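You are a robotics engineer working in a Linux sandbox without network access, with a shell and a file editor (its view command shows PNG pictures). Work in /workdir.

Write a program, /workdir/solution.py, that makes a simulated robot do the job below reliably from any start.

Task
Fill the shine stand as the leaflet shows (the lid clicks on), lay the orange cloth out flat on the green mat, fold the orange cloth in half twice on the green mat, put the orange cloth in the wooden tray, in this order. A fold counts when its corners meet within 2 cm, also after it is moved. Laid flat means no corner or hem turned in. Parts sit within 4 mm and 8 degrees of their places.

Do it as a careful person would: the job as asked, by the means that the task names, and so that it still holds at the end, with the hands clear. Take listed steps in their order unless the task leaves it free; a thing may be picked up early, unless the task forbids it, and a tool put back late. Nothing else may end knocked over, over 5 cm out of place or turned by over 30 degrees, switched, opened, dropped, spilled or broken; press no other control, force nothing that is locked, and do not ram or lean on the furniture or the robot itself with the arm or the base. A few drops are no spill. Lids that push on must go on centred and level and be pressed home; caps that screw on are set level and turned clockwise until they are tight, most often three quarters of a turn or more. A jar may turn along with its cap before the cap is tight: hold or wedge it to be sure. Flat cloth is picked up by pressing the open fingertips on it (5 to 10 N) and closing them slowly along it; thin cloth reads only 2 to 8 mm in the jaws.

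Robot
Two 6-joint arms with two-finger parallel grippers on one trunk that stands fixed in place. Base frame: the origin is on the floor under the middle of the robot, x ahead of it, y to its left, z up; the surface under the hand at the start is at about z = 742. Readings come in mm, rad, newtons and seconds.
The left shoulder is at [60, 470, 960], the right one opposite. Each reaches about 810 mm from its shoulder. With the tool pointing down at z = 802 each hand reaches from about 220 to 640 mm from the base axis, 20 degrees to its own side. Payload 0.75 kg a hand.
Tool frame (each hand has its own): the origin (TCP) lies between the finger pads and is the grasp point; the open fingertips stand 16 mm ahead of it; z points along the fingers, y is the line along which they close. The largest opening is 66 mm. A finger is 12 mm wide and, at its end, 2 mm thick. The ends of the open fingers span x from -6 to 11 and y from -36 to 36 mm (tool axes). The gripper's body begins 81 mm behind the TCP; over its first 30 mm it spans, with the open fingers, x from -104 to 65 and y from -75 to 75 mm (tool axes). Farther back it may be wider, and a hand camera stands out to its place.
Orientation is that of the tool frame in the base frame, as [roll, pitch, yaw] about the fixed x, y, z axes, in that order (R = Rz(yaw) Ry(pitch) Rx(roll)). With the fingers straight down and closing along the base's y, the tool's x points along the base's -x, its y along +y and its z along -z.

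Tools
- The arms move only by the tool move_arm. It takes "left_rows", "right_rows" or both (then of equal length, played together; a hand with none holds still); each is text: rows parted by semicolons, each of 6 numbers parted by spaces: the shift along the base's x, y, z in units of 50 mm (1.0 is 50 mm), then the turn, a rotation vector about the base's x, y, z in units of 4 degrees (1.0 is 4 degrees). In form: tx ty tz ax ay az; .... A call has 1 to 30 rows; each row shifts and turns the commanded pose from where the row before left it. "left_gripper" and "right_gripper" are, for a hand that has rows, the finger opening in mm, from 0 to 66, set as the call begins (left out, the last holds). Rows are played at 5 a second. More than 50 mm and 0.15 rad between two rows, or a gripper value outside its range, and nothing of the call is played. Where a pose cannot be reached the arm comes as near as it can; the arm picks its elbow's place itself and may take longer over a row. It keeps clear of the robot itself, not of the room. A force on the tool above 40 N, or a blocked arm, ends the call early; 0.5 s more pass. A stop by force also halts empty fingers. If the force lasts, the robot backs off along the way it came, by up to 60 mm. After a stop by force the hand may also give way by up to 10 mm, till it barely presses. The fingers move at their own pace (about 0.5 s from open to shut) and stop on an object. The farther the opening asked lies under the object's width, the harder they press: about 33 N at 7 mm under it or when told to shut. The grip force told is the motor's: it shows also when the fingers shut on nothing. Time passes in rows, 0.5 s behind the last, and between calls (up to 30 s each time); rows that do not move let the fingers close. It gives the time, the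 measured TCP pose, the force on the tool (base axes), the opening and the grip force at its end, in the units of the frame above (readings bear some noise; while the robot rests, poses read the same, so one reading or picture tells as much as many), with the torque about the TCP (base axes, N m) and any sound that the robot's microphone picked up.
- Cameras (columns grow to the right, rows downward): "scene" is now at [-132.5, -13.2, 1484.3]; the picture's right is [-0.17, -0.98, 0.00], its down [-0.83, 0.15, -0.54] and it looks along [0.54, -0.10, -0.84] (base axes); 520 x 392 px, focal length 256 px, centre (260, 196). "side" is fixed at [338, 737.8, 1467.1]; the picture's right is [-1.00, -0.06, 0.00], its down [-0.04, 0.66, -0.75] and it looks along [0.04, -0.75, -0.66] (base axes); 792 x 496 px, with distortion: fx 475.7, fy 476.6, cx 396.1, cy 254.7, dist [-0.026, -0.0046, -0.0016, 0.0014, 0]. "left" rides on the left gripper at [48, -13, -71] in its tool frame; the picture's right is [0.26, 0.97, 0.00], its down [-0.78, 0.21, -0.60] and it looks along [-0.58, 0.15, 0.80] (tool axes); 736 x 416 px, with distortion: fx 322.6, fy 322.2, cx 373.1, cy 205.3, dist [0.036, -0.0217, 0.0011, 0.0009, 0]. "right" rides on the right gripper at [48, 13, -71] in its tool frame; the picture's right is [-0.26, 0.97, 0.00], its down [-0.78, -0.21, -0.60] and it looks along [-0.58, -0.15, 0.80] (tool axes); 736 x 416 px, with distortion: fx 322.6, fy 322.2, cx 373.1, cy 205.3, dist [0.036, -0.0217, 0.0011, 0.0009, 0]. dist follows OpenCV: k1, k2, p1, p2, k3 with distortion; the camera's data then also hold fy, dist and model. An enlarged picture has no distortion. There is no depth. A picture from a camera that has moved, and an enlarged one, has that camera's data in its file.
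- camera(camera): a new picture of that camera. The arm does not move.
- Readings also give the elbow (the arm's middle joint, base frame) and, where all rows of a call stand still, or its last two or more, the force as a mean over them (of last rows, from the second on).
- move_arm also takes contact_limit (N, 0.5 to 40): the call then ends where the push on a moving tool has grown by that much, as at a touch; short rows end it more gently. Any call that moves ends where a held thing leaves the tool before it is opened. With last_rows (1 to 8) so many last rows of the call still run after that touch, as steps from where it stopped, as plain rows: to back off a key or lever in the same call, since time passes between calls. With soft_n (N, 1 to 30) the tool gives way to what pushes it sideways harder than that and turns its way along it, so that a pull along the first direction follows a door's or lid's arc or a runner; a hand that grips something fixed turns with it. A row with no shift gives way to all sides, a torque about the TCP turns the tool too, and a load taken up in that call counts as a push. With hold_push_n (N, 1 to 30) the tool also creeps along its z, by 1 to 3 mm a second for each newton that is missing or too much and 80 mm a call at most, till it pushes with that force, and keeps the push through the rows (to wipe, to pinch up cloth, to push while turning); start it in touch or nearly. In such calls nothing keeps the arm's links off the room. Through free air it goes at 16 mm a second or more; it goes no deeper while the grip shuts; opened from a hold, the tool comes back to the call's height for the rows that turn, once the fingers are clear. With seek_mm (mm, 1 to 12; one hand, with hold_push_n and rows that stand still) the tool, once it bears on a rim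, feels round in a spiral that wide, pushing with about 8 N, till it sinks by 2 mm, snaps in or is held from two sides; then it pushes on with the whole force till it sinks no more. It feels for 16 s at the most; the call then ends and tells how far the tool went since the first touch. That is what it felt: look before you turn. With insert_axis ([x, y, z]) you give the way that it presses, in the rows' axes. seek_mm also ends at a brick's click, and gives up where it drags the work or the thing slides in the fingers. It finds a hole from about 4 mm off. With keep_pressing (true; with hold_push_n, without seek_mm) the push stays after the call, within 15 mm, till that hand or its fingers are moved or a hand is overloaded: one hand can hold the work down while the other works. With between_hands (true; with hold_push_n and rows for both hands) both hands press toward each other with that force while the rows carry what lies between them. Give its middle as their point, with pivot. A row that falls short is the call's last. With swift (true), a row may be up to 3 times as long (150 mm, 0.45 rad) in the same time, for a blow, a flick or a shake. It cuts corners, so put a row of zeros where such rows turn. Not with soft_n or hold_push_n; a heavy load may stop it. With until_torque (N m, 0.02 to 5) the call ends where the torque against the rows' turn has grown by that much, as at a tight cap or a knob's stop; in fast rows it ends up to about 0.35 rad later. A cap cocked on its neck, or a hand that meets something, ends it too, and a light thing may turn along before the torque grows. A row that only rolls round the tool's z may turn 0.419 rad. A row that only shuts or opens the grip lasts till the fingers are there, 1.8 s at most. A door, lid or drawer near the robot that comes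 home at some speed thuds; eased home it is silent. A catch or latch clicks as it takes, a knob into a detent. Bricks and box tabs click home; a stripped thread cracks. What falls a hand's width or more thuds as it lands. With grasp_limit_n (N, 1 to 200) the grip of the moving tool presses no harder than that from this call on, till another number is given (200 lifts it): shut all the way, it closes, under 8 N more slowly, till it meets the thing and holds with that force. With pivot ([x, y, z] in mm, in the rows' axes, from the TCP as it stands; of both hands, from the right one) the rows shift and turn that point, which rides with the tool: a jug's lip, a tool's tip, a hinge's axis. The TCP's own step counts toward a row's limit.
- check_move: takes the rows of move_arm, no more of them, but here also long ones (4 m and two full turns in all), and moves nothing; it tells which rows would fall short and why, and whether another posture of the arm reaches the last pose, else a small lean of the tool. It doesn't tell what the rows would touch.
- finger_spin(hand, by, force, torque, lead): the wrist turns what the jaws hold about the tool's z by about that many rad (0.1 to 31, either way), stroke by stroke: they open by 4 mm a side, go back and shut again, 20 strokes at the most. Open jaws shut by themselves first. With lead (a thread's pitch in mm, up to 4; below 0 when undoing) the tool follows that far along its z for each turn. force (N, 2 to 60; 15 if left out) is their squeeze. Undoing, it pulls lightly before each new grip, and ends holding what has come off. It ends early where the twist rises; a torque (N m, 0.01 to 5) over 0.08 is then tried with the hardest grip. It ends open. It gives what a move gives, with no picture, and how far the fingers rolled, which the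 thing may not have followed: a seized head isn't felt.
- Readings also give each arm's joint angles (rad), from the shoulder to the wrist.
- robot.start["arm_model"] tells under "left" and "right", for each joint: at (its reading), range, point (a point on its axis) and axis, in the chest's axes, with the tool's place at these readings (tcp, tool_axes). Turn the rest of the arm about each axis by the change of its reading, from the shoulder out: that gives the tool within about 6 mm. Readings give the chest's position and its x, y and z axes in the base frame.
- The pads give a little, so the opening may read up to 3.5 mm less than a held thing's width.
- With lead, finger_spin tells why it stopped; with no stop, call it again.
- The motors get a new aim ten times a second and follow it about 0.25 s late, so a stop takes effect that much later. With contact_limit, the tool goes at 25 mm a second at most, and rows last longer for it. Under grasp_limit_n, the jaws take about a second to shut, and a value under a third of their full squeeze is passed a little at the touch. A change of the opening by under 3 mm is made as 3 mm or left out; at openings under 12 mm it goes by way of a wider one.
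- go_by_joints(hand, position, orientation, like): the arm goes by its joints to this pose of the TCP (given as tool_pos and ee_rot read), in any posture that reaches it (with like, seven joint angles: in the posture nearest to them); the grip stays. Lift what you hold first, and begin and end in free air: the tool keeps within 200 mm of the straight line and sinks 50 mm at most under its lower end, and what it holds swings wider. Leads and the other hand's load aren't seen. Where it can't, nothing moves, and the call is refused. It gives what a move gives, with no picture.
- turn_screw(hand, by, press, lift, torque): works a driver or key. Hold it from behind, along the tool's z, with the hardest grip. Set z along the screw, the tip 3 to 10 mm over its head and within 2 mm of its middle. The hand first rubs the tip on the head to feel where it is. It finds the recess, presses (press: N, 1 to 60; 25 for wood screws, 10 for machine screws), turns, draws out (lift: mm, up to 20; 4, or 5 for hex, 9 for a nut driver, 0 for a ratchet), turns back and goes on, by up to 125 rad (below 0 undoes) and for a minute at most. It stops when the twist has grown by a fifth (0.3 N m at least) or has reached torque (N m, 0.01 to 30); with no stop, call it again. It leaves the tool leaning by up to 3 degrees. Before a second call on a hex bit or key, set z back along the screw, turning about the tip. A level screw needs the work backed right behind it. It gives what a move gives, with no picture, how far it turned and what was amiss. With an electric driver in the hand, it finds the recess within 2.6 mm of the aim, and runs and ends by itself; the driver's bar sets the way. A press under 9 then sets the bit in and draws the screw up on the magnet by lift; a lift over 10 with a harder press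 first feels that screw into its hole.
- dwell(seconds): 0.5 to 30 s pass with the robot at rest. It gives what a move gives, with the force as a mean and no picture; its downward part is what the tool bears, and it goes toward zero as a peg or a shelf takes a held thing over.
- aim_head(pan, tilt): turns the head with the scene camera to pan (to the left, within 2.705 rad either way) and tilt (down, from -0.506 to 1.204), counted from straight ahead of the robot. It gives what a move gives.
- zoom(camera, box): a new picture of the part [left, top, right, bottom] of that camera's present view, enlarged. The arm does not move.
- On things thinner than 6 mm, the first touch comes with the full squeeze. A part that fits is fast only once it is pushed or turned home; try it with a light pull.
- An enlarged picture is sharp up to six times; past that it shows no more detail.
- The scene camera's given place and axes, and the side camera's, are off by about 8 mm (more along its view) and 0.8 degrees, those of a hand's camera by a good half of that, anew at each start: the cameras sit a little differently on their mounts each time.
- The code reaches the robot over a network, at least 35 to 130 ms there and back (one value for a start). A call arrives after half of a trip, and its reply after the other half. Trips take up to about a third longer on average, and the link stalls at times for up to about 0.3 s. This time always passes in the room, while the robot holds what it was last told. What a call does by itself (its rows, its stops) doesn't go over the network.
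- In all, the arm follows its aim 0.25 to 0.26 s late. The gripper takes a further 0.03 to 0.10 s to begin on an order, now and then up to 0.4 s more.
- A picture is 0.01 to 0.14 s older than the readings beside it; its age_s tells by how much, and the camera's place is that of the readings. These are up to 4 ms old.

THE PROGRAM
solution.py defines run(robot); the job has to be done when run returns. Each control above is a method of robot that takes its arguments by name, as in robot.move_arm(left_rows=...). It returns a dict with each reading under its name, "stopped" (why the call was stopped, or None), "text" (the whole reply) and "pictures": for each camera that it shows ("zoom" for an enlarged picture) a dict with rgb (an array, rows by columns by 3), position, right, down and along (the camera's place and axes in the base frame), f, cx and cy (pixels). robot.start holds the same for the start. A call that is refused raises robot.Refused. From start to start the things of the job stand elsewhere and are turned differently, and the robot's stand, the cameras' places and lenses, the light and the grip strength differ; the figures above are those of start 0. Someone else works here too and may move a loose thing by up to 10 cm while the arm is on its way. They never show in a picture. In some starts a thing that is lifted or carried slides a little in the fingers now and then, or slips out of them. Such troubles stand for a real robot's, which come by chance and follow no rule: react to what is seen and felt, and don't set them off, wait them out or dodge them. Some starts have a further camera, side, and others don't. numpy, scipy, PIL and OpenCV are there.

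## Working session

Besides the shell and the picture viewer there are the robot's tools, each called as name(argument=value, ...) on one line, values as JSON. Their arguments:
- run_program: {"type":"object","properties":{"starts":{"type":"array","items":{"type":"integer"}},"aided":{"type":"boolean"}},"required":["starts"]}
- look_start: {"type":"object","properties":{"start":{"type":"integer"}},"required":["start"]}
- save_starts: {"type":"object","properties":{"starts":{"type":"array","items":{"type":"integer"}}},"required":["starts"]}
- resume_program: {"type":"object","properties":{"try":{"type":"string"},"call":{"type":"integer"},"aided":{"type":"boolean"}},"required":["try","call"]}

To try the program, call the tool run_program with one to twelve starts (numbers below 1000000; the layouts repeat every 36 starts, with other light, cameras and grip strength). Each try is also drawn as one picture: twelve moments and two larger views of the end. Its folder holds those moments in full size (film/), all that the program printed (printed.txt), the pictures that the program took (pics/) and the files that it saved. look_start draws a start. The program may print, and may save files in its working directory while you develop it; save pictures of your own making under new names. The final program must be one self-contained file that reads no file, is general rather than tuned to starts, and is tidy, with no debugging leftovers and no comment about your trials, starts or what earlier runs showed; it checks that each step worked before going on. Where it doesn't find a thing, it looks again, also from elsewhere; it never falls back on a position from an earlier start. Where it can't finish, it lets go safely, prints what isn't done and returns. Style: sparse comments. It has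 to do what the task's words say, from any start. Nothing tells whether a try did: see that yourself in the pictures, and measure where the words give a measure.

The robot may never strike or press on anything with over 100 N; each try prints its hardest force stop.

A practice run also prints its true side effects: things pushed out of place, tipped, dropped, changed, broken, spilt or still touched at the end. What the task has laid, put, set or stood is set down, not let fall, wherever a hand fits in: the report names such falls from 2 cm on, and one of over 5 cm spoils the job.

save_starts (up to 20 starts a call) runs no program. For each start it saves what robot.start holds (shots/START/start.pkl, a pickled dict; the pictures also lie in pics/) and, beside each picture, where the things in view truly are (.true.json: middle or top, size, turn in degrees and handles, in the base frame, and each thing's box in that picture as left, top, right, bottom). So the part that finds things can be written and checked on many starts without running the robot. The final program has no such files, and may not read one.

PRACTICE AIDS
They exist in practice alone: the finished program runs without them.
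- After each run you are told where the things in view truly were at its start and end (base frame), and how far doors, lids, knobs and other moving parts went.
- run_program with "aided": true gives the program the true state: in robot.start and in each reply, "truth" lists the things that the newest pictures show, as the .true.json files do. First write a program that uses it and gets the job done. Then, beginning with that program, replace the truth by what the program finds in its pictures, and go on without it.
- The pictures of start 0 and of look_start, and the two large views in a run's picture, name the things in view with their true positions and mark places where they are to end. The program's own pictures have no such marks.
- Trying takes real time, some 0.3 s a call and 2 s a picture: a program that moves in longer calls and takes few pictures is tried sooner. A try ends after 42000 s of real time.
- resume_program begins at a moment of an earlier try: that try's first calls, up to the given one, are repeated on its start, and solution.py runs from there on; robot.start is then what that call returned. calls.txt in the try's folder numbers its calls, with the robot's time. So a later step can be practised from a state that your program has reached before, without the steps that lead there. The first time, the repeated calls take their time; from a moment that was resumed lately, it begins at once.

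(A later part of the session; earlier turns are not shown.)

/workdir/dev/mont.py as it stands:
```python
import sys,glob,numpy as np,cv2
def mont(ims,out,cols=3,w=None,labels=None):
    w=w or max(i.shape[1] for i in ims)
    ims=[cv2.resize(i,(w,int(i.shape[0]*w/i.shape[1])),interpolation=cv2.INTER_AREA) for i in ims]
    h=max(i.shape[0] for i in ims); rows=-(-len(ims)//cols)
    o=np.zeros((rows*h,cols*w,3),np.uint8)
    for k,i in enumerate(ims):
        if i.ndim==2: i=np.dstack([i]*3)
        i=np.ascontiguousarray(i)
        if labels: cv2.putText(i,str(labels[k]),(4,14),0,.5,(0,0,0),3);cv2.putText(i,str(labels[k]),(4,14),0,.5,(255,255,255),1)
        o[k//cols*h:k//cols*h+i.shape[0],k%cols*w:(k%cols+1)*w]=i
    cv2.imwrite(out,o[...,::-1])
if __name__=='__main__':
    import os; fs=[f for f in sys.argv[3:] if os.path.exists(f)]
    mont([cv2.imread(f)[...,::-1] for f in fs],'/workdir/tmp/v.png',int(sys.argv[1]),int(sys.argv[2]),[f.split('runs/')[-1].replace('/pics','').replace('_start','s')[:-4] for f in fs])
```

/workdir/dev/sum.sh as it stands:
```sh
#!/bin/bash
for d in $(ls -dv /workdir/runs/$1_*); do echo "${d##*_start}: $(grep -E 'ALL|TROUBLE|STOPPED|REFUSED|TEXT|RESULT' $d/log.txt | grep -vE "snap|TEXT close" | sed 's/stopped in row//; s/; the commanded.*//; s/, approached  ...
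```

run_program(starts=[0,1,2,3,4,5,7,8,10,11,12,15], aided=true)

```text
start 0: the program ran to its end; ended at 149 s after 87 calls; force stops 0; side effects: none; picture: runs/040_start0/film.png
truly, at the start (base frame, mm): small wax tin middle [300.0, 303.0, 754.0], turned -103.0 degrees; white lotion bottle middle [324.0, 372.0, 775.0], turned -62.0 degrees; red shine brush middle [318.0, 179.0, 755.0], turned 57.0 degrees; dauber middle [405.0, 330.0, 797.0], turned -90.0 degrees; blue tin lid middle [480.0, 353.0, 745.0], turned -23.0 degrees; orange cloth middle [514.0, -100.0, 753.0], its own corners [[633.0, -42.0, 745.0], [636.0, -200.0, 743.0], [414.0, -211.0, 743.0], [396.0, 55.0, 743.0]], 52% lying open; green mat top [495.0, -100.0, 742.0], turned -90.0 degrees; wooden tray top [465.0, -450.0, 745.0], turned -90.0 degrees; steel shank middle [355.0, 450.0, 762.0], turned 0.0 degrees
truly, at the end (base frame, mm): small wax tin middle [300.0, 303.0, 754.0], turned -103.0 degrees; white lotion bottle middle [324.0, 372.0, 775.0], turned -62.0 degrees; red shine brush middle [318.0, 179.0, 755.0], turned 57.0 degrees; dauber middle [405.0, 330.0, 797.0], turned -90.0 degrees; blue tin lid middle [480.0, 353.0, 745.0], turned -23.0 degrees; orange cloth middle [454.0, -449.0, 750.0], its own corners [[518.0, -363.0, 755.0], [509.0, -345.0, 746.0], [508.0, -349.0, 748.0], [492.0, -348.0, 754.0]], 26% lying open; green mat top [495.0, -100.0, 742.0], turned -90.0 degrees; wooden tray top [465.0, -450.0, 745.0], turned -90.0 degrees; steel shank middle [355.0, 450.0, 762.0], turned 0.0 degrees; pale heel lift middle [355.0, 541.0, 763.0], turned -90.0 degrees; cork filler middle [460.0, 450.0, 762.0], turned 0.0 degrees; dark heel lift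 middle [355.0, 636.0, 763.0], turned -90.0 degrees; dark heel lift middle [460.0, 541.0, 763.0], turned -90.0 degrees; wooden tray middle [465.0, -450.0, 753.0], turned -90.0 degrees; pale heel lift middle [460.0, 636.0, 763.0], turned -90.0 degrees; steel toe plate middle [566.0, 538.0, 761.0], turned -90.0 degrees

start 1: the program ran to its end; ended at 149 s after 90 calls; force stops 0; side effects: none; picture: runs/040_start1/film.png
truly, at the start (base frame, mm): small wax tin middle [241.0, 160.0, 754.0], turned 138.0 degrees; white lotion bottle middle [260.0, 334.0, 775.0], turned 57.0 degrees; red shine brush middle [347.0, 161.0, 756.0], turned 128.0 degrees; dauber middle [355.0, 330.0, 797.0], turned -90.0 degrees; blue tin lid middle [252.0, 263.0, 745.0], turned 96.0 degrees; orange cloth middle [457.0, -59.0, 753.0], its own corners [[545.0, 43.0, 744.0], [607.0, -102.0, 743.0], [417.0, -199.0, 743.0], [280.0, 29.0, 743.0]], 52% lying open; green mat top [445.0, -100.0, 742.0], turned -90.0 degrees; wooden tray top [415.0, -450.0, 745.0], turned -90.0 degrees; cork filler middle [410.0, 450.0, 762.0], turned 0.0 degrees; steel shank middle [305.0, 450.0, 762.0], turned 0.0 degrees; dark heel lift middle [410.0, 541.0, 763.0], turned -90.0 degrees; steel toe plate middle [516.0, 538.0, 761.0], turned -90.0 degrees; pale heel lift middle [305.0, 541.0, 763.0], turned -90.0 degrees; pale heel lift middle [410.0, 636.0, 763.0], turned -90.0 degrees; ribbed top piece middle [515.0, 636.0, 763.0], turned -90.0 degrees; dark heel lift middle [305.0, 636.0, 763.0], turned -90.0 degrees
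truly, at the end (base frame, mm): small wax tin middle [241.0, 160.0, 754.0], turned 138.0 degrees; white lotion bottle middle [260.0, 334.0, 775.0], turned 57.0 degrees; red shine brush middle [347.0, 161.0, 756.0], turned 128.0 degrees; dauber middle [355.0, 330.0, 797.0], turned -90.0 degrees; blue tin lid middle [252.0, 263.0, 745.0], turned 96.0 degrees; orange cloth middle [424.0, -433.0, 750.0], its own corners [[479.0, -363.0, 773.0], [487.0, -339.0, 770.0], [486.0, -342.0, 769.0], [461.0, -346.0, 766.0]], 28% lying open; green mat top [445.0, -100.0, 742.0], turned -90.0 degrees; wooden tray top [415.0, -450.0, 745.0], turned -90.0 degrees; steel shank middle [305.0, 450.0, 762.0], turned 0.0 degrees; pale heel lift middle [305.0, 541.0, 763.0], turned -90.0 degrees; cork filler middle [410.0, 450.0, 762.0], turned 0.0 degrees; dark heel lift middle [410.0, 541.0, 763.0], turned -90.0 degrees; wooden tray middle [415.0, -450.0, 753.0], turned -90.0 degrees; dark heel lift middle [305.0, 636.0, 763.0], turned -90.0 degrees; pale heel lift middle [410.0, 636.0, 763.0], turned -90.0 degrees; steel toe plate middle [516.0, 538.0, 761.0], turned -90.0 degrees

start 2: the program ran to its end; ended at 134 s after 83 calls; force stops 0; side effects: none; picture: runs/040_start2/film.png
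truly, at the start (base frame, mm): small wax tin middle [346.0, 220.0, 754.0], turned -91.0 degrees; white lotion bottle middle [277.0, 337.0, 775.0], turned 16.0 degrees; red shine brush middle [412.0, 205.0, 755.0], turned -93.0 degrees; dauber middle [405.0, 330.0, 797.0], turned -90.0 degrees; blue tin lid middle [487.0, 374.0, 745.0], turned 3.0 degrees; orange cloth middle [465.0, -57.0, 753.0], its own corners [[538.0, 55.0, 744.0], [622.0, -76.0, 743.0], [438.0, -206.0, 743.0], [276.0, 5.0, 743.0]], 52% lying open; green mat top [495.0, -100.0, 742.0], turned -90.0 degrees; wooden tray top [465.0, -450.0, 745.0], turned -90.0 degrees; steel shank middle [355.0, 450.0, 762.0], turned 0.0 degrees; cork filler middle [460.0, 450.0, 762.0], turned 0.0 degrees
truly, at the end (base frame, mm): small wax tin middle [346.0, 220.0, 754.0], turned -91.0 degrees; white lotion bottle middle [277.0, 337.0, 775.0], turned 16.0 degrees; red shine brush middle [412.0, 205.0, 755.0], turned -93.0 degrees; dauber middle [405.0, 330.0, 797.0], turned -90.0 degrees; blue tin lid middle [487.0, 374.0, 745.0], turned 3.0 degrees; orange cloth middle [473.0, -421.0, 754.0], its own corners [[385.0, -496.0, 759.0], [399.0, -287.0, 743.0], [389.0, -505.0, 746.0], [418.0, -527.0, 750.0]], 36% lying open; green mat top [495.0, -100.0, 742.0], turned -90.0 degrees; wooden tray top [465.0, -450.0, 745.0], turned -90.0 degrees; steel shank middle [355.0, 450.0, 762.0], turned 0.0 degrees; pale heel lift middle [355.0, 541.0, 763.0], turned -90.0 degrees; dark heel lift middle [355.0, 636.0, 763.0], turned -90.0 degrees; cork filler middle [460.0, 450.0, 762.0], turned 0.0 degrees; dark heel lift middle [460.0, 541.0, 763.0], turned -90.0 degrees; wooden tray middle [465.0, -450.0, 753.0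], turned -90.0 degrees; pale heel lift middle [460.0, 636.0, 763.0], turned -90.0 degrees; steel toe plate middle [566.0, 538.0, 761.0], turned -90.0 degrees

start 3: the program ran to its end; ended at 143 s after 81 calls; force stops 0; side effects: none; picture: runs/040_start3/film.png
truly, at the start (base frame, mm): small wax tin middle [305.0, 183.0, 754.0], turned 148.0 degrees; white lotion bottle middle [502.0, 366.0, 775.0], turned 154.0 degrees; red shine brush middle [406.0, 233.0, 755.0], turned -81.0 degrees; dauber middle [405.0, 330.0, 797.0], turned -90.0 degrees; blue tin lid middle [332.0, 305.0, 745.0], turned -2.0 degrees; orange cloth middle [461.0, -102.0, 753.0], its own corners [[550.0, -2.0, 744.0], [613.0, -147.0, 743.0], [410.0, -242.0, 743.0], [287.0, -8.0, 743.0]], 52% lying open; green mat top [495.0, -100.0, 742.0], turned -90.0 degrees; wooden tray top [465.0, -450.0, 745.0], turned -90.0 degrees; steel shank middle [355.0, 450.0, 762.0], turned 0.0 degrees; cork filler middle [460.0, 450.0, 762.0], turned 0.0 degrees; pale heel lift middle [355.0, 541.0, 763.0], turned -90.0 degrees; dark heel lift middle [460.0, 541.0, 763.0], turned -90.0 degrees
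truly, at the end (base frame, mm): small wax tin middle [305.0, 183.0, 754.0], turned 148.0 degrees; white lotion bottle middle [502.0, 366.0, 775.0], turned 154.0 degrees; red shine brush middle [406.0, 233.0, 755.0], turned -81.0 degrees; dauber middle [405.0, 330.0, 797.0], turned -90.0 degrees; blue tin lid middle [332.0, 305.0, 745.0], turned -2.0 degrees; orange cloth middle [459.0, -442.0, 752.0], its own corners [[504.0, -357.0, 768.0], [531.0, -344.0, 746.0], [521.0, -346.0, 748.0], [483.0, -361.0, 767.0]], 27% lying open; green mat top [495.0, -100.0, 742.0], turned -90.0 degrees; wooden tray top [465.0, -450.0, 745.0], turned -90.0 degrees; steel shank middle [355.0, 450.0, 762.0], turned 0.0 degrees; pale heel lift middle [355.0, 541.0, 763.0], turned -90.0 degrees; dark heel lift middle [355.0, 636.0, 763.0], turned -90.0 degrees; cork filler middle [460.0, 450.0, 762.0], turned 0.0 degrees; dark heel lift middle [460.0, 541.0, 763.0], turned -90.0 degrees; wooden tray middle [465.0, -450.0, 753.0], turned -90.0 degrees; pale heel lift middle [460.0, 636.0, 763.0], turned -90.0 degrees; steel toe plate middle [566.0, 538.0, 761.0], turned -90.0 degrees

start 4: the program ran to its end; ended at 148 s after 87 calls; force stops 0; side effects: none; picture: runs/040_start4/film.png
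truly, at the start (base frame, mm): small wax tin middle [480.0, 358.0, 754.0], turned 55.0 degrees; white lotion bottle middle [297.0, 305.0, 775.0], turned -129.0 degrees; red shine brush middle [370.0, 193.0, 755.0], turned 87.0 degrees; dauber middle [405.0, 330.0, 797.0], turned -90.0 degrees; blue tin lid middle [298.0, 380.0, 745.0], turned 7.0 degrees; orange cloth middle [519.0, -73.0, 753.0], its own corners [[587.0, 42.0, 745.0], [676.0, -89.0, 743.0], [500.0, -219.0, 743.0], [331.0, -14.0, 743.0]], 52% lying open; green mat top [495.0, -100.0, 742.0], turned -90.0 degrees; wooden tray top [465.0, -450.0, 745.0], turned -90.0 degrees; cork filler middle [460.0, 450.0, 762.0], turned 0.0 degrees; steel shank middle [355.0, 450.0, 762.0], turned 0.0 degrees; dark heel lift middle [460.0, 541.0, 763.0], turned -90.0 degrees; pale heel lift middle [355.0, 541.0, 763.0], turned -90.0 degrees; steel toe plate middle [566.0, 538.0, 761.0], turned -90.0 degrees
truly, at the end (base frame, mm): small wax tin middle [480.0, 358.0, 754.0], turned 55.0 degrees; white lotion bottle middle [297.0, 305.0, 775.0], turned -129.0 degrees; red shine brush middle [370.0, 193.0, 755.0], turned 87.0 degrees; dauber middle [405.0, 330.0, 797.0], turned -90.0 degrees; blue tin lid middle [298.0, 380.0, 745.0], turned 7.0 degrees; orange cloth middle [473.0, -442.0, 750.0], its own corners [[531.0, -355.0, 766.0], [538.0, -354.0, 746.0], [533.0, -345.0, 747.0], [506.0, -354.0, 767.0]], 28% lying open; green mat top [495.0, -100.0, 742.0], turned -90.0 degrees; wooden tray top [465.0, -450.0, 745.0], turned -90.0 degrees; steel shank middle [355.0, 450.0, 762.0], turned 0.0 degrees; pale heel lift middle [355.0, 541.0, 763.0], turned -90.0 degrees; dark heel lift middle [355.0, 636.0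, 763.0], turned -90.0 degrees; cork filler middle [460.0, 450.0, 762.0], turned 0.0 degrees; dark heel lift middle [460.0, 541.0, 763.0], turned -90.0 degrees; wooden tray middle [465.0, -450.0, 753.0], turned -90.0 degrees; pale heel lift middle [460.0, 636.0, 763.0], turned -90.0 degrees; steel toe plate middle [566.0, 538.0, 761.0], turned -90.0 degrees

start 5: the program ran to its end; ended at 133 s after 80 calls; force stops 0; side effects: none; picture: runs/040_start5/film.png
truly, at the start (base frame, mm): small wax tin middle [346.0, 110.0, 754.0], turned 154.0 degrees; white lotion bottle middle [350.0, 237.0, 775.0], turned -147.0 degrees; red shine brush middle [446.0, 107.0, 756.0], turned 115.0 degrees; dauber middle [455.0, 280.0, 797.0], turned -90.0 degrees; blue tin lid middle [590.0, 302.0, 745.0], turned -35.0 degrees; orange cloth middle [527.0, -128.0, 753.0], its own corners [[588.0, -11.0, 744.0], [685.0, -136.0, 743.0], [512.0, -275.0, 743.0], [336.0, -83.0, 743.0]], 51% lying open; green mat top [545.0, -150.0, 742.0], turned -90.0 degrees; wooden tray top [515.0, -500.0, 745.0], turned -90.0 degrees; steel shank middle [405.0, 400.0, 762.0], turned 0.0 degrees; cork filler middle [510.0, 400.0, 762.0], turned 0.0 degrees; pale heel lift middle [405.0, 491.0, 763.0], turned -90.0 degrees
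truly, at the end (base frame, mm): small wax tin middle [346.0, 110.0, 754.0], turned 154.0 degrees; white lotion bottle middle [350.0, 237.0, 775.0], turned -147.0 degrees; red shine brush middle [446.0, 107.0, 756.0], turned 115.0 degrees; dauber middle [455.0, 280.0, 797.0], turned -90.0 degrees; blue tin lid middle [590.0, 302.0, 745.0], turned -35.0 degrees; orange cloth middle [512.0, -464.0, 754.0], its own corners [[443.0, -555.0, 765.0], [415.0, -338.0, 743.0], [435.0, -560.0, 746.0], [447.0, -559.0, 762.0]], 34% lying open; green mat top [545.0, -150.0, 742.0], turned -90.0 degrees; wooden tray top [515.0, -500.0, 745.0], turned -90.0 degrees; pale heel lift middle [405.0, 491.0, 763.0], turned -90.0 degrees; steel shank middle [405.0, 400.0, 762.0], turned 0.0 degrees; dark heel lift middle [405.0, 586.0, 763.0], turned -90.0 degrees; dark heel lift middle [510.0, 491.0, 763.0], turned -90.0 degrees; cork filler middle [510.0, 400.0, 762.0], turned 0.0 degrees; pale heel lift middle [510.0, 586.0, 763.0], turned -90.0 degrees; wooden tray middle [515.0, -500.0, 753.0], turned -90.0 degrees; steel toe plate middle [616.0, 488.0, 761.0], turned -90.0 degrees

start 7: the program ran to its end; ended at 35 s after 24 calls; force stops 0; side effects: sh cloth is still touched; picture: runs/040_start7/film.png
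truly, at the start (base frame, mm): small wax tin middle [250.0, 124.0, 754.0], turned -81.0 degrees; white lotion bottle middle [274.0, 306.0, 775.0], turned 52.0 degrees; red shine brush middle [348.0, 125.0, 755.0], turned 99.0 degrees; dauber middle [355.0, 280.0, 797.0], turned -90.0 degrees; blue tin lid middle [246.0, 223.0, 745.0], turned 100.0 degrees; orange cloth middle [448.0, -109.0, 753.0], its own corners [[516.0, 4.0, 744.0], [603.0, -128.0, 743.0], [424.0, -259.0, 743.0], [261.0, -54.0, 743.0]], 51% lying open; green mat top [445.0, -150.0, 742.0], turned -90.0 degrees; wooden tray top [415.0, -500.0, 745.0], turned -90.0 degrees; cork filler middle [410.0, 400.0, 762.0], turned 0.0 degrees; steel shank middle [305.0, 400.0, 762.0], turned 0.0 degrees; dark heel lift middle [410.0, 491.0, 763.0], turned -90.0 degrees; pale heel lift middle [305.0, 491.0, 763.0], turned -90.0 degrees; steel toe plate middle [516.0, 488.0, 761.0], turned -90.0 degrees; pale heel lift middle [410.0, 586.0, 763.0], turned -90.0 degrees; dark heel lift middle [305.0, 586.0, 763.0], turned -90.0 degrees
truly, at the end (base frame, mm): small wax tin middle [250.0, 124.0, 754.0], turned -81.0 degrees; white lotion bottle middle [274.0, 306.0, 775.0], turned 52.0 degrees; red shine brush middle [348.0, 125.0, 755.0], turned 99.0 degrees; dauber middle [355.0, 280.0, 797.0], turned -90.0 degrees; blue tin lid middle [246.0, 223.0, 745.0], turned 100.0 degrees; orange cloth middle [424.0, -166.0, 743.0], its own corners [[605.0, -8.0, 744.0], [605.0, -300.0, 743.0], [260.0, -313.0, 743.0], [258.0, -21.0, 744.0]], 99% lying open; green mat top [445.0, -150.0, 742.0], turned -90.0 degrees; wooden tray top [415.0, -500.0, 745.0], turned -90.0 degrees; wooden tray middle [415.0,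 -500.0, 753.0], turned -90.0 degrees; steel shank middle [305.0, 400.0, 762.0], turned 0.0 degrees

start 8: the program ran to its end; ended at 135 s after 79 calls; force stops 0; side effects: none; picture: runs/040_start8/film.png
truly, at the start (base frame, mm): small wax tin middle [295.0, 96.0, 754.0], turned 152.0 degrees; white lotion bottle middle [288.0, 283.0, 775.0], turned -95.0 degrees; red shine brush middle [386.0, 135.0, 755.0], turned 112.0 degrees; dauber middle [405.0, 230.0, 797.0], turned -90.0 degrees; blue tin lid middle [295.0, 210.0, 745.0], turned -87.0 degrees; orange cloth middle [543.0, -167.0, 753.0], its own corners [[643.0, -81.0, 744.0], [688.0, -232.0, 743.0], [471.0, -297.0, 743.0], [381.0, -54.0, 743.0]], 52% lying open; green mat top [495.0, -200.0, 742.0], turned -90.0 degrees; wooden tray top [465.0, -550.0, 745.0], turned -90.0 degrees; steel shank middle [355.0, 350.0, 762.0], turned 0.0 degrees; cork filler middle [460.0, 350.0, 762.0], turned 0.0 degrees; pale heel lift middle [355.0, 441.0, 763.0], turned -90.0 degrees
truly, at the end (base frame, mm): small wax tin middle [295.0, 96.0, 754.0], turned 152.0 degrees; white lotion bottle middle [288.0, 283.0, 775.0], turned -95.0 degrees; red shine brush middle [386.0, 135.0, 755.0], turned 112.0 degrees; dauber middle [405.0, 230.0, 797.0], turned -90.0 degrees; blue tin lid middle [295.0, 210.0, 745.0], turned -87.0 degrees; orange cloth middle [482.0, -556.0, 751.0], its own corners [[537.0, -482.0, 754.0], [547.0, -454.0, 747.0], [543.0, -459.0, 748.0], [532.0, -464.0, 756.0]], 27% lying open; green mat top [495.0, -200.0, 742.0], turned -90.0 degrees; wooden tray top [465.0, -550.0, 745.0], turned -90.0 degrees; pale heel lift middle [355.0, 441.0, 763.0], turned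 -90.0 degrees; dark heel lift middle [355.0, 536.0, 763.0], turned -90.0 degrees; steel shank middle [355.0, 350.0, 762.0], turned 0.0 degrees; dark heel lift middle [460.0, 441.0, 763.0], turned -90.0 degrees; pale heel lift middle [460.0, 536.0, 763.0], turned -90.0 degrees; cork filler middle [460.0, 350.0, 762.0], turned 0.0 degrees; wooden tray middle [465.0, -550.0, 753.0], turned -90.0 degrees; steel toe plate middle [566.0, 438.0, 761.0], turned -90.0 degrees

start 10: the program ran to its end; ended at 150 s after 84 calls; force stops 0; side effects: none; picture: runs/040_start10/film.png
truly, at the start (base frame, mm): small wax tin middle [313.0, 166.0, 754.0], turned 143.0 degrees; white lotion bottle middle [367.0, 384.0, 775.0], turned 167.0 degrees; red shine brush middle [405.0, 229.0, 755.0], turned -80.0 degrees; dauber middle [405.0, 330.0, 797.0], turned -90.0 degrees; blue tin lid middle [320.0, 289.0, 745.0], turned -137.0 degrees; orange cloth middle [512.0, -76.0, 753.0], its own corners [[587.0, 34.0, 743.0], [668.0, -104.0, 743.0], [482.0, -224.0, 743.0], [328.0, -9.0, 745.0]], 52% lying open; green mat top [495.0, -100.0, 742.0], turned -90.0 degrees; wooden tray top [465.0, -450.0, 745.0], turned -90.0 degrees; steel shank middle [355.0, 450.0, 762.0], turned 0.0 degrees; cork filler middle [460.0, 450.0, 762.0], turned 0.0 degrees
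truly, at the end (base frame, mm): small wax tin middle [313.0, 166.0, 754.0], turned 143.0 degrees; white lotion bottle middle [367.0, 384.0, 775.0], turned 167.0 degrees; red shine brush middle [405.0, 229.0, 755.0], turned -80.0 degrees; dauber middle [405.0, 330.0, 797.0], turned -90.0 degrees; blue tin lid middle [320.0, 289.0, 745.0], turned -137.0 degrees; orange cloth middle [471.0, -391.0, 755.0], its own corners [[374.0, -496.0, 778.0], [399.0, -299.0, 743.0], [388.0, -307.0, 743.0], [439.0, -487.0, 746.0]], 41% lying open; green mat top [495.0, -100.0, 742.0], turned -90.0 degrees; wooden tray top [465.0, -450.0, 745.0], turned -90.0 degrees; steel shank middle [355.0, 450.0, 762.0], turned 0.0 degrees; pale heel lift middle [355.0, 541.0, 763.0], turned -90.0 degrees; dark heel lift middle [355.0, 636.0, 763.0], turned -90.0 degrees; cork filler middle [460.0, 450.0, 762.0], turned 0.0 degrees; dark heel lift middle [460.0, 541.0, 763.0], turned -90.0 degrees; wooden tray middle [465.0, -450.0, 753.0], turned -90.0 degrees; pale heel lift middle [460.0, 636.0, 763.0], turned -90.0 degrees; steel toe plate middle [566.0, 538.0, 761.0], turned -90.0 degrees

start 11: the program ran to its end; ended at 141 s after 81 calls; force stops 0; side effects: none; picture: runs/040_start11/film.png
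truly, at the start (base frame, mm): small wax tin middle [325.0, 147.0, 754.0], turned -152.0 degrees; white lotion bottle middle [306.0, 364.0, 775.0], turned -131.0 degrees; red shine brush middle [414.0, 207.0, 755.0], turned -83.0 degrees; dauber middle [405.0, 330.0, 797.0], turned -90.0 degrees; blue tin lid middle [334.0, 255.0, 745.0], turned 135.0 degrees; orange cloth middle [540.0, -94.0, 752.0], its own corners [[645.0, -12.0, 744.0], [682.0, -166.0, 743.0], [461.0, -225.0, 743.0], [384.0, 28.0, 743.0]], 53% lying open; green mat top [495.0, -100.0, 742.0], turned -90.0 degrees; wooden tray top [465.0, -450.0, 745.0], turned -90.0 degrees; steel shank middle [355.0, 450.0, 762.0], turned 0.0 degrees; cork filler middle [460.0, 450.0, 762.0], turned 0.0 degrees; pale heel lift middle [355.0, 541.0, 763.0], turned -90.0 degrees; dark heel lift middle [460.0, 541.0, 763.0], turned -90.0 degrees
truly, at the end (base frame, mm): small wax tin middle [325.0, 147.0, 754.0], turned -152.0 degrees; white lotion bottle middle [306.0, 364.0, 775.0], turned -131.0 degrees; red shine brush middle [414.0, 207.0, 755.0], turned -83.0 degrees; dauber middle [405.0, 330.0, 797.0], turned -90.0 degrees; blue tin lid middle [334.0, 255.0, 745.0], turned 135.0 degrees; orange cloth middle [454.0, -456.0, 753.0], its own corners [[510.0, -374.0, 767.0], [518.0, -358.0, 746.0], [507.0, -359.0, 747.0], [483.0, -358.0, 756.0]], 24% lying open; green mat top [495.0, -100.0, 742.0], turned -90.0 degrees; wooden tray top [465.0, -450.0, 745.0], turned -90.0 degrees; steel shank middle [355.0, 450.0, 762.0], turned 0.0 degrees; pale heel lift middle [355.0, 541.0, 763.0], turned -90.0 degrees; cork filler middle [460.0, 450.0, 762.0], turned 0.0 degrees; dark heel lift middle [355.0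, 636.0, 763.0], turned -90.0 degrees; dark heel lift middle [460.0, 541.0, 763.0], turned -90.0 degrees; wooden tray middle [465.0, -450.0, 753.0], turned -90.0 degrees; pale heel lift middle [460.0, 636.0, 763.0], turned -90.0 degrees; steel toe plate middle [566.0, 538.0, 761.0], turned -90.0 degrees

start 12: the program ran to its end; ended at 152 s after 84 calls; force stops 0; side effects: none; picture: runs/040_start12/film.png
truly, at the start (base frame, mm): small wax tin middle [349.0, 92.0, 754.0], turned -71.0 degrees; white lotion bottle middle [372.0, 274.0, 775.0], turned 178.0 degrees; red shine brush middle [445.0, 120.0, 755.0], turned -109.0 degrees; dauber middle [455.0, 230.0, 797.0], turned -90.0 degrees; blue tin lid middle [451.0, 293.0, 745.0], turned 69.0 degrees; orange cloth middle [505.0, -187.0, 753.0], its own corners [[593.0, -87.0, 744.0], [657.0, -232.0, 743.0], [455.0, -328.0, 743.0], [330.0, -96.0, 743.0]], 52% lying open; green mat top [545.0, -200.0, 742.0], turned -90.0 degrees; wooden tray top [515.0, -550.0, 745.0], turned -90.0 degrees; wooden tray middle [515.0, -550.0, 753.0], turned -90.0 degrees; steel shank middle [405.0, 350.0, 762.0], turned 0.0 degrees
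truly, at the end (base frame, mm): small wax tin middle [349.0, 92.0, 754.0], turned -71.0 degrees; white lotion bottle middle [372.0, 274.0, 775.0], turned 178.0 degrees; red shine brush middle [445.0, 120.0, 755.0], turned -109.0 degrees; dauber middle [455.0, 230.0, 797.0], turned -90.0 degrees; blue tin lid middle [451.0, 293.0, 745.0], turned 69.0 degrees; orange cloth middle [535.0, -549.0, 750.0], its own corners [[588.0, -565.0, 749.0], [604.0, -466.0, 746.0], [611.0, -465.0, 746.0], [591.0, -444.0, 749.0]], 27% lying open; green mat top [545.0, -200.0, 742.0], turned -90.0 degrees; wooden tray top [515.0, -550.0, 745.0], turned -90.0 degrees; pale heel lift middle [405.0, 441.0, 763.0], turned -90.0 degrees; dark heel lift middle [405.0, 536.0, 763.0], turned -90.0 degrees; steel shank middle [405.0, 350.0, 762.0], turned 0.0 degrees; dark heel lift middle [510.0, 441.0, 763.0], turned -90.0 degrees; pale heel lift middle [510.0, 536.0, 763.0], turned -90.0 degrees; wooden tray middle [515.0, -550.0, 753.0], turned -90.0 degrees; cork filler middle [510.0, 350.0, 762.0], turned 0.0 degrees; steel toe plate middle [616.0, 438.0, 761.0], turned -90.0 degrees

start 15: the program ran to its end; ended at 130 s after 78 calls; force stops 0; side effects: none; picture: runs/040_start15/film.png
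truly, at the start (base frame, mm): small wax tin middle [305.0, 127.0, 754.0], turned -74.0 degrees; white lotion bottle middle [270.0, 372.0, 775.0], turned -58.0 degrees; red shine brush middle [381.0, 187.0, 755.0], turned 92.0 degrees; dauber middle [405.0, 280.0, 797.0], turned -90.0 degrees; blue tin lid middle [257.0, 281.0, 745.0], turned 35.0 degrees; orange cloth middle [462.0, -176.0, 753.0], its own corners [[552.0, -78.0, 743.0], [613.0, -224.0, 743.0], [409.0, -318.0, 743.0], [289.0, -78.0, 743.0]], 53% lying open; green mat top [495.0, -150.0, 742.0], turned -90.0 degrees; wooden tray top [465.0, -500.0, 745.0], turned -90.0 degrees; steel shank middle [355.0, 400.0, 762.0], turned 0.0 degrees; cork filler middle [460.0, 400.0, 762.0], turned 0.0 degrees; pale heel lift middle [355.0, 491.0, 763.0], turned -90.0 degrees; dark heel lift middle [460.0, 491.0, 763.0], turned -90.0 degrees; steel toe plate middle [566.0, 488.0, 761.0], turned -90.0 degrees
truly, at the end (base frame, mm): small wax tin middle [305.0, 127.0, 754.0], turned -74.0 degrees; white lotion bottle middle [270.0, 372.0, 775.0], turned -58.0 degrees; red shine brush middle [381.0, 187.0, 755.0], turned 92.0 degrees; dauber middle [405.0, 280.0, 797.0], turned -90.0 degrees; blue tin lid middle [257.0, 281.0, 745.0], turned 35.0 degrees; orange cloth middle [465.0, -474.0, 755.0], its own corners [[385.0, -571.0, 753.0], [397.0, -352.0, 743.0], [391.0, -560.0, 746.0], [396.0, -581.0, 750.0]], 32% lying open; green mat top [495.0, -150.0, 742.0], turned -90.0 degrees; wooden tray top [465.0, -500.0, 745.0], turned -90.0 degrees; pale heel lift middle [355.0, 491.0, 763.0], turned -90.0 degrees; steel shank middle [355.0, 400.0, 762.0], turned 0.0 degrees; dark heel lift middle [355.0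, 586.0, 763.0], turned -90.0 degrees; dark heel lift middle [460.0, 491.0, 763.0], turned -90.0 degrees; wooden tray middle [465.0, -500.0, 753.0], turned -90.0 degrees; cork filler middle [460.0, 400.0, 762.0], turned 0.0 degrees; pale heel lift middle [460.0, 586.0, 763.0], turned -90.0 degrees; steel toe plate middle [566.0, 488.0, 761.0], turned -90.0 degrees
```

```bash
cd /workdir && sed -i 's/head -8/head -14/; s/| cut -c1/| sed "s|RESULT ||" | cut -c1/' dev/sum.sh && dev/sum.sh 040 70; for d in $(ls -dv runs/040_*); do echo ${d##*_start} $(grep -h "^TR " $d/log.txt | cut -c4-); done; python3 dev/mont.py 4 470 $(ls -v runs/040_*/v_fold2.png)
```

```text
0: flat 1.0|f1 xy 13 3d 13 [[8, -9, 2], [4, -8, 2]]|grip r3.5 l2.3|l2.0|f2 A xy 31 3d 31|r3.1|turn xy 29 3d 29|mid xy 30 3d 31|tray squeeze xy 30 3d 30| 
1: flat 1.0|f1 xy 11 3d 11 [[5, -9, 2], [-2, -8, 0]]|grip r1.8 l3.2|l3.2|f2 B xy 23 3d 27|TROUBLE <lambda> the pinch missed|r1.8|turn xy 22 3d 29|mid xy 27 3d 31|tray edge xy 27 3d 27| 
2: flat 0.99|f1 xy 20 3d 20 [[7, -18, 3], [5, -6, 3]]|grip r2.5 l2.7|l2.7|f2 A xy 36 3d 36|r3.1|tray open xy 241 3d 241| 
3: flat 0.99|f1 xy 13 3d 13 [[8, -9, 3], [-3, -8, 0]]|grip r3.3 l3.9|l3.9|f2 B xy 22 3d 29|r2.1|turn xy 25 3d 31|mid xy 42 3d 46|tray squeeze xy 51 3d 55| 
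4: flat 0.99|f1 xy 12 3d 12 [[5, -8, 3], [-3, -11, 0]]|grip r4.4 l8.3|l8.3|f2 A xy 156 3d 156|r1.5|turn xy 159 3d 159|mid xy 27 3d 33|tray edge xy 32 3d 38| 
5: flat 0.99|f1 xy 9 3d 10 [[5, -7, 2], [0, -8, 1]]|grip r4.1 l4.9|l4.9|f2 B xy 22 3d 30|r3.2|tray open xy 223 3d 224| 
7: TEXT 22 right hand out of reach (row 2: the arm would meet the robot's|TROUBLE spread a move with the cloth was cut short|TROUBLE a move with the cloth was cut short| 
8: flat 1.0|f1 xy 9 3d 9 [[5, -4, 2], [0, -9, 1]]|grip r9.0 l2.4|l2.4|f2 B xy 24 3d 25|r2.3|turn xy 24 3d 26|mid xy 20 3d 21|tray edge xy 30 3d 31| 
10: flat 1.0|f1 xy 12 3d 12 [[3, -11, 3], [-2, -9, 0]]|grip r2.3 l2.3|l2.3|f2 A xy 48 3d 48|r3.4|tray open xy 199 3d 202| 
11: flat 0.99|f1 xy 13 3d 13 [[11, -6, 3], [3, -10, 2]]|grip r7.3 l2.8|l2.8|f2 B xy 28 3d 29|r3.8|turn xy 25 3d 27|mid xy 33 3d 33|tray squeeze xy 35 3d 36| 
12: flat 0.98|f1 xy 16 3d 20 [[11, -10, 12], [-7, -5, 0]]|grip r2.4 l1.4|l1.4|f2 A xy 122 3d 122|r1.8|turn xy 123 3d 123|mid xy 115 3d 118|tray edge xy 121 3d 121| 
15: flat 1.0|f1 xy 18 3d 18 [[7, -16, 2], [6, -11, 2]]|grip r8.4 l2.9|l2.9|f2 B xy 16 3d 18|r2.9|tray open xy 229 3d 229| 
0 apex xy 161 3d 201 [[-163,3,115],[-10,0,1],[-2,0,2],[-163,8,122]] fold2 xy 31 3d 31 [[-21,-6,9],[-14,-1,1],[-8,-8,1],[8,6,6]] tray [[10,-14,7],[1,4,-2],[0,0,0],[-16,1,6]] 776.0
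1 apex xy 159 3d 210 [[-159,-2,114],[-11,4,1],[0,3,1],[-158,7,140]] fold2 xy 23 3d 27 [[-13,10,22],[-11,4,1],[-1,-1,1],[9,16,9]] tray [[-7,-21,4],[1,3,1],[0,0,0],[-25,-4,-3]] 773.0
2 apex xy 166 3d 204 [[-168,17,120],[-2,15,1],[-2,3,1],[-161,28,114]] fold2 xy 36 3d 36 [[-3,-5,9],[14,16,1],[20,-4,1],[29,13,13]] tray [[-4,9,13],[12,218,-3],[0,0,0],[29,-22,4]] 782.0
3 apex xy 163 3d 200 [[-163,-5,117],[-10,5,1],[0,2,1],[-162,8,114]] fold2 xy 22 3d 29 [[-2,5,22],[-9,5,1],[0,-1,2],[5,21,20]] tray [[-17,-11,20],[10,2,-2],[0,0,0],[-38,-14,19]] 784.0
4 apex xy 221 3d 221 [[-191,119,1],[-17,5,1],[-2,5,1],[-163,7,121]] fold2 xy 156 3d 156 [[-91,127,6],[-22,3,1],[-6,-4,1],[-4,16,22]] tray [[-2,-10,19],[5,-9,-1],[0,0,0],[-27,-9,20]] 774.0
5 apex xy 155 3d 193 [[-157,-3,113],[-9,1,1],[-2,0,2],[-157,1,117]] fold2 xy 22 3d 30 [[-18,7,22],[-4,3,1],[3,-2,2],[-5,14,21]] tray [[8,5,19],[-21,222,-3],[0,0,0],[12,1,16]] 786.0
7
8 apex xy 157 3d 201 [[-159,11,113],[-8,3,1],[-3,0,2],[-159,21,127]] fold2 xy 24 3d 25 [[-12,18,9],[2,7,1],[6,2,1],[6,14,11]] tray [[-6,-23,6],[4,5,-1],[0,0,0],[-11,-5,8]] 785.0
10 apex xy 148 3d 198 [[-148,-8,114],[-6,13,1],[0,4,1],[-147,-9,133]] fold2 xy 48 3d 48 [[8,-4,4],[18,18,1],[23,7,1],[54,9,8]] tray [[-15,-189,35],[11,8,0],[0,0,0],[50,-180,3]] 781.0
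11 apex xy 156 3d 206 [[-156,-8,115],[-9,2,1],[0,2,2],[-154,6,139]] fold2 xy 28 3d 29 [[-4,1,22],[-10,2,1],[-1,-3,1],[14,15,9]] tray [[3,-15,20],[11,1,-1],[0,0,0],[-24,1,9]] 786.0
12 apex xy 265 3d 274 [[-267,29,74],[-5,11,1],[-3,2,1],[-178,-2,132]] fold2 xy 122 3d 122 [[-91,45,4],[-2,9,1],[-1,-2,1],[25,6,3]] tray [[-23,-100,3],[-7,-1,0],[0,0,0],[-20,21,3]] 776.0
15 apex xy 162 3d 212 [[-163,11,124],[-13,0,1],[-2,3,2],[-163,24,139]] fold2 xy 16 3d 18 [[-6,-4,12],[-10,-2,1],[1,-4,2],[6,2,8]] tray [[-6,-11,7],[8,208,-3],[0,0,0],[5,-21,4]] 792.0
```

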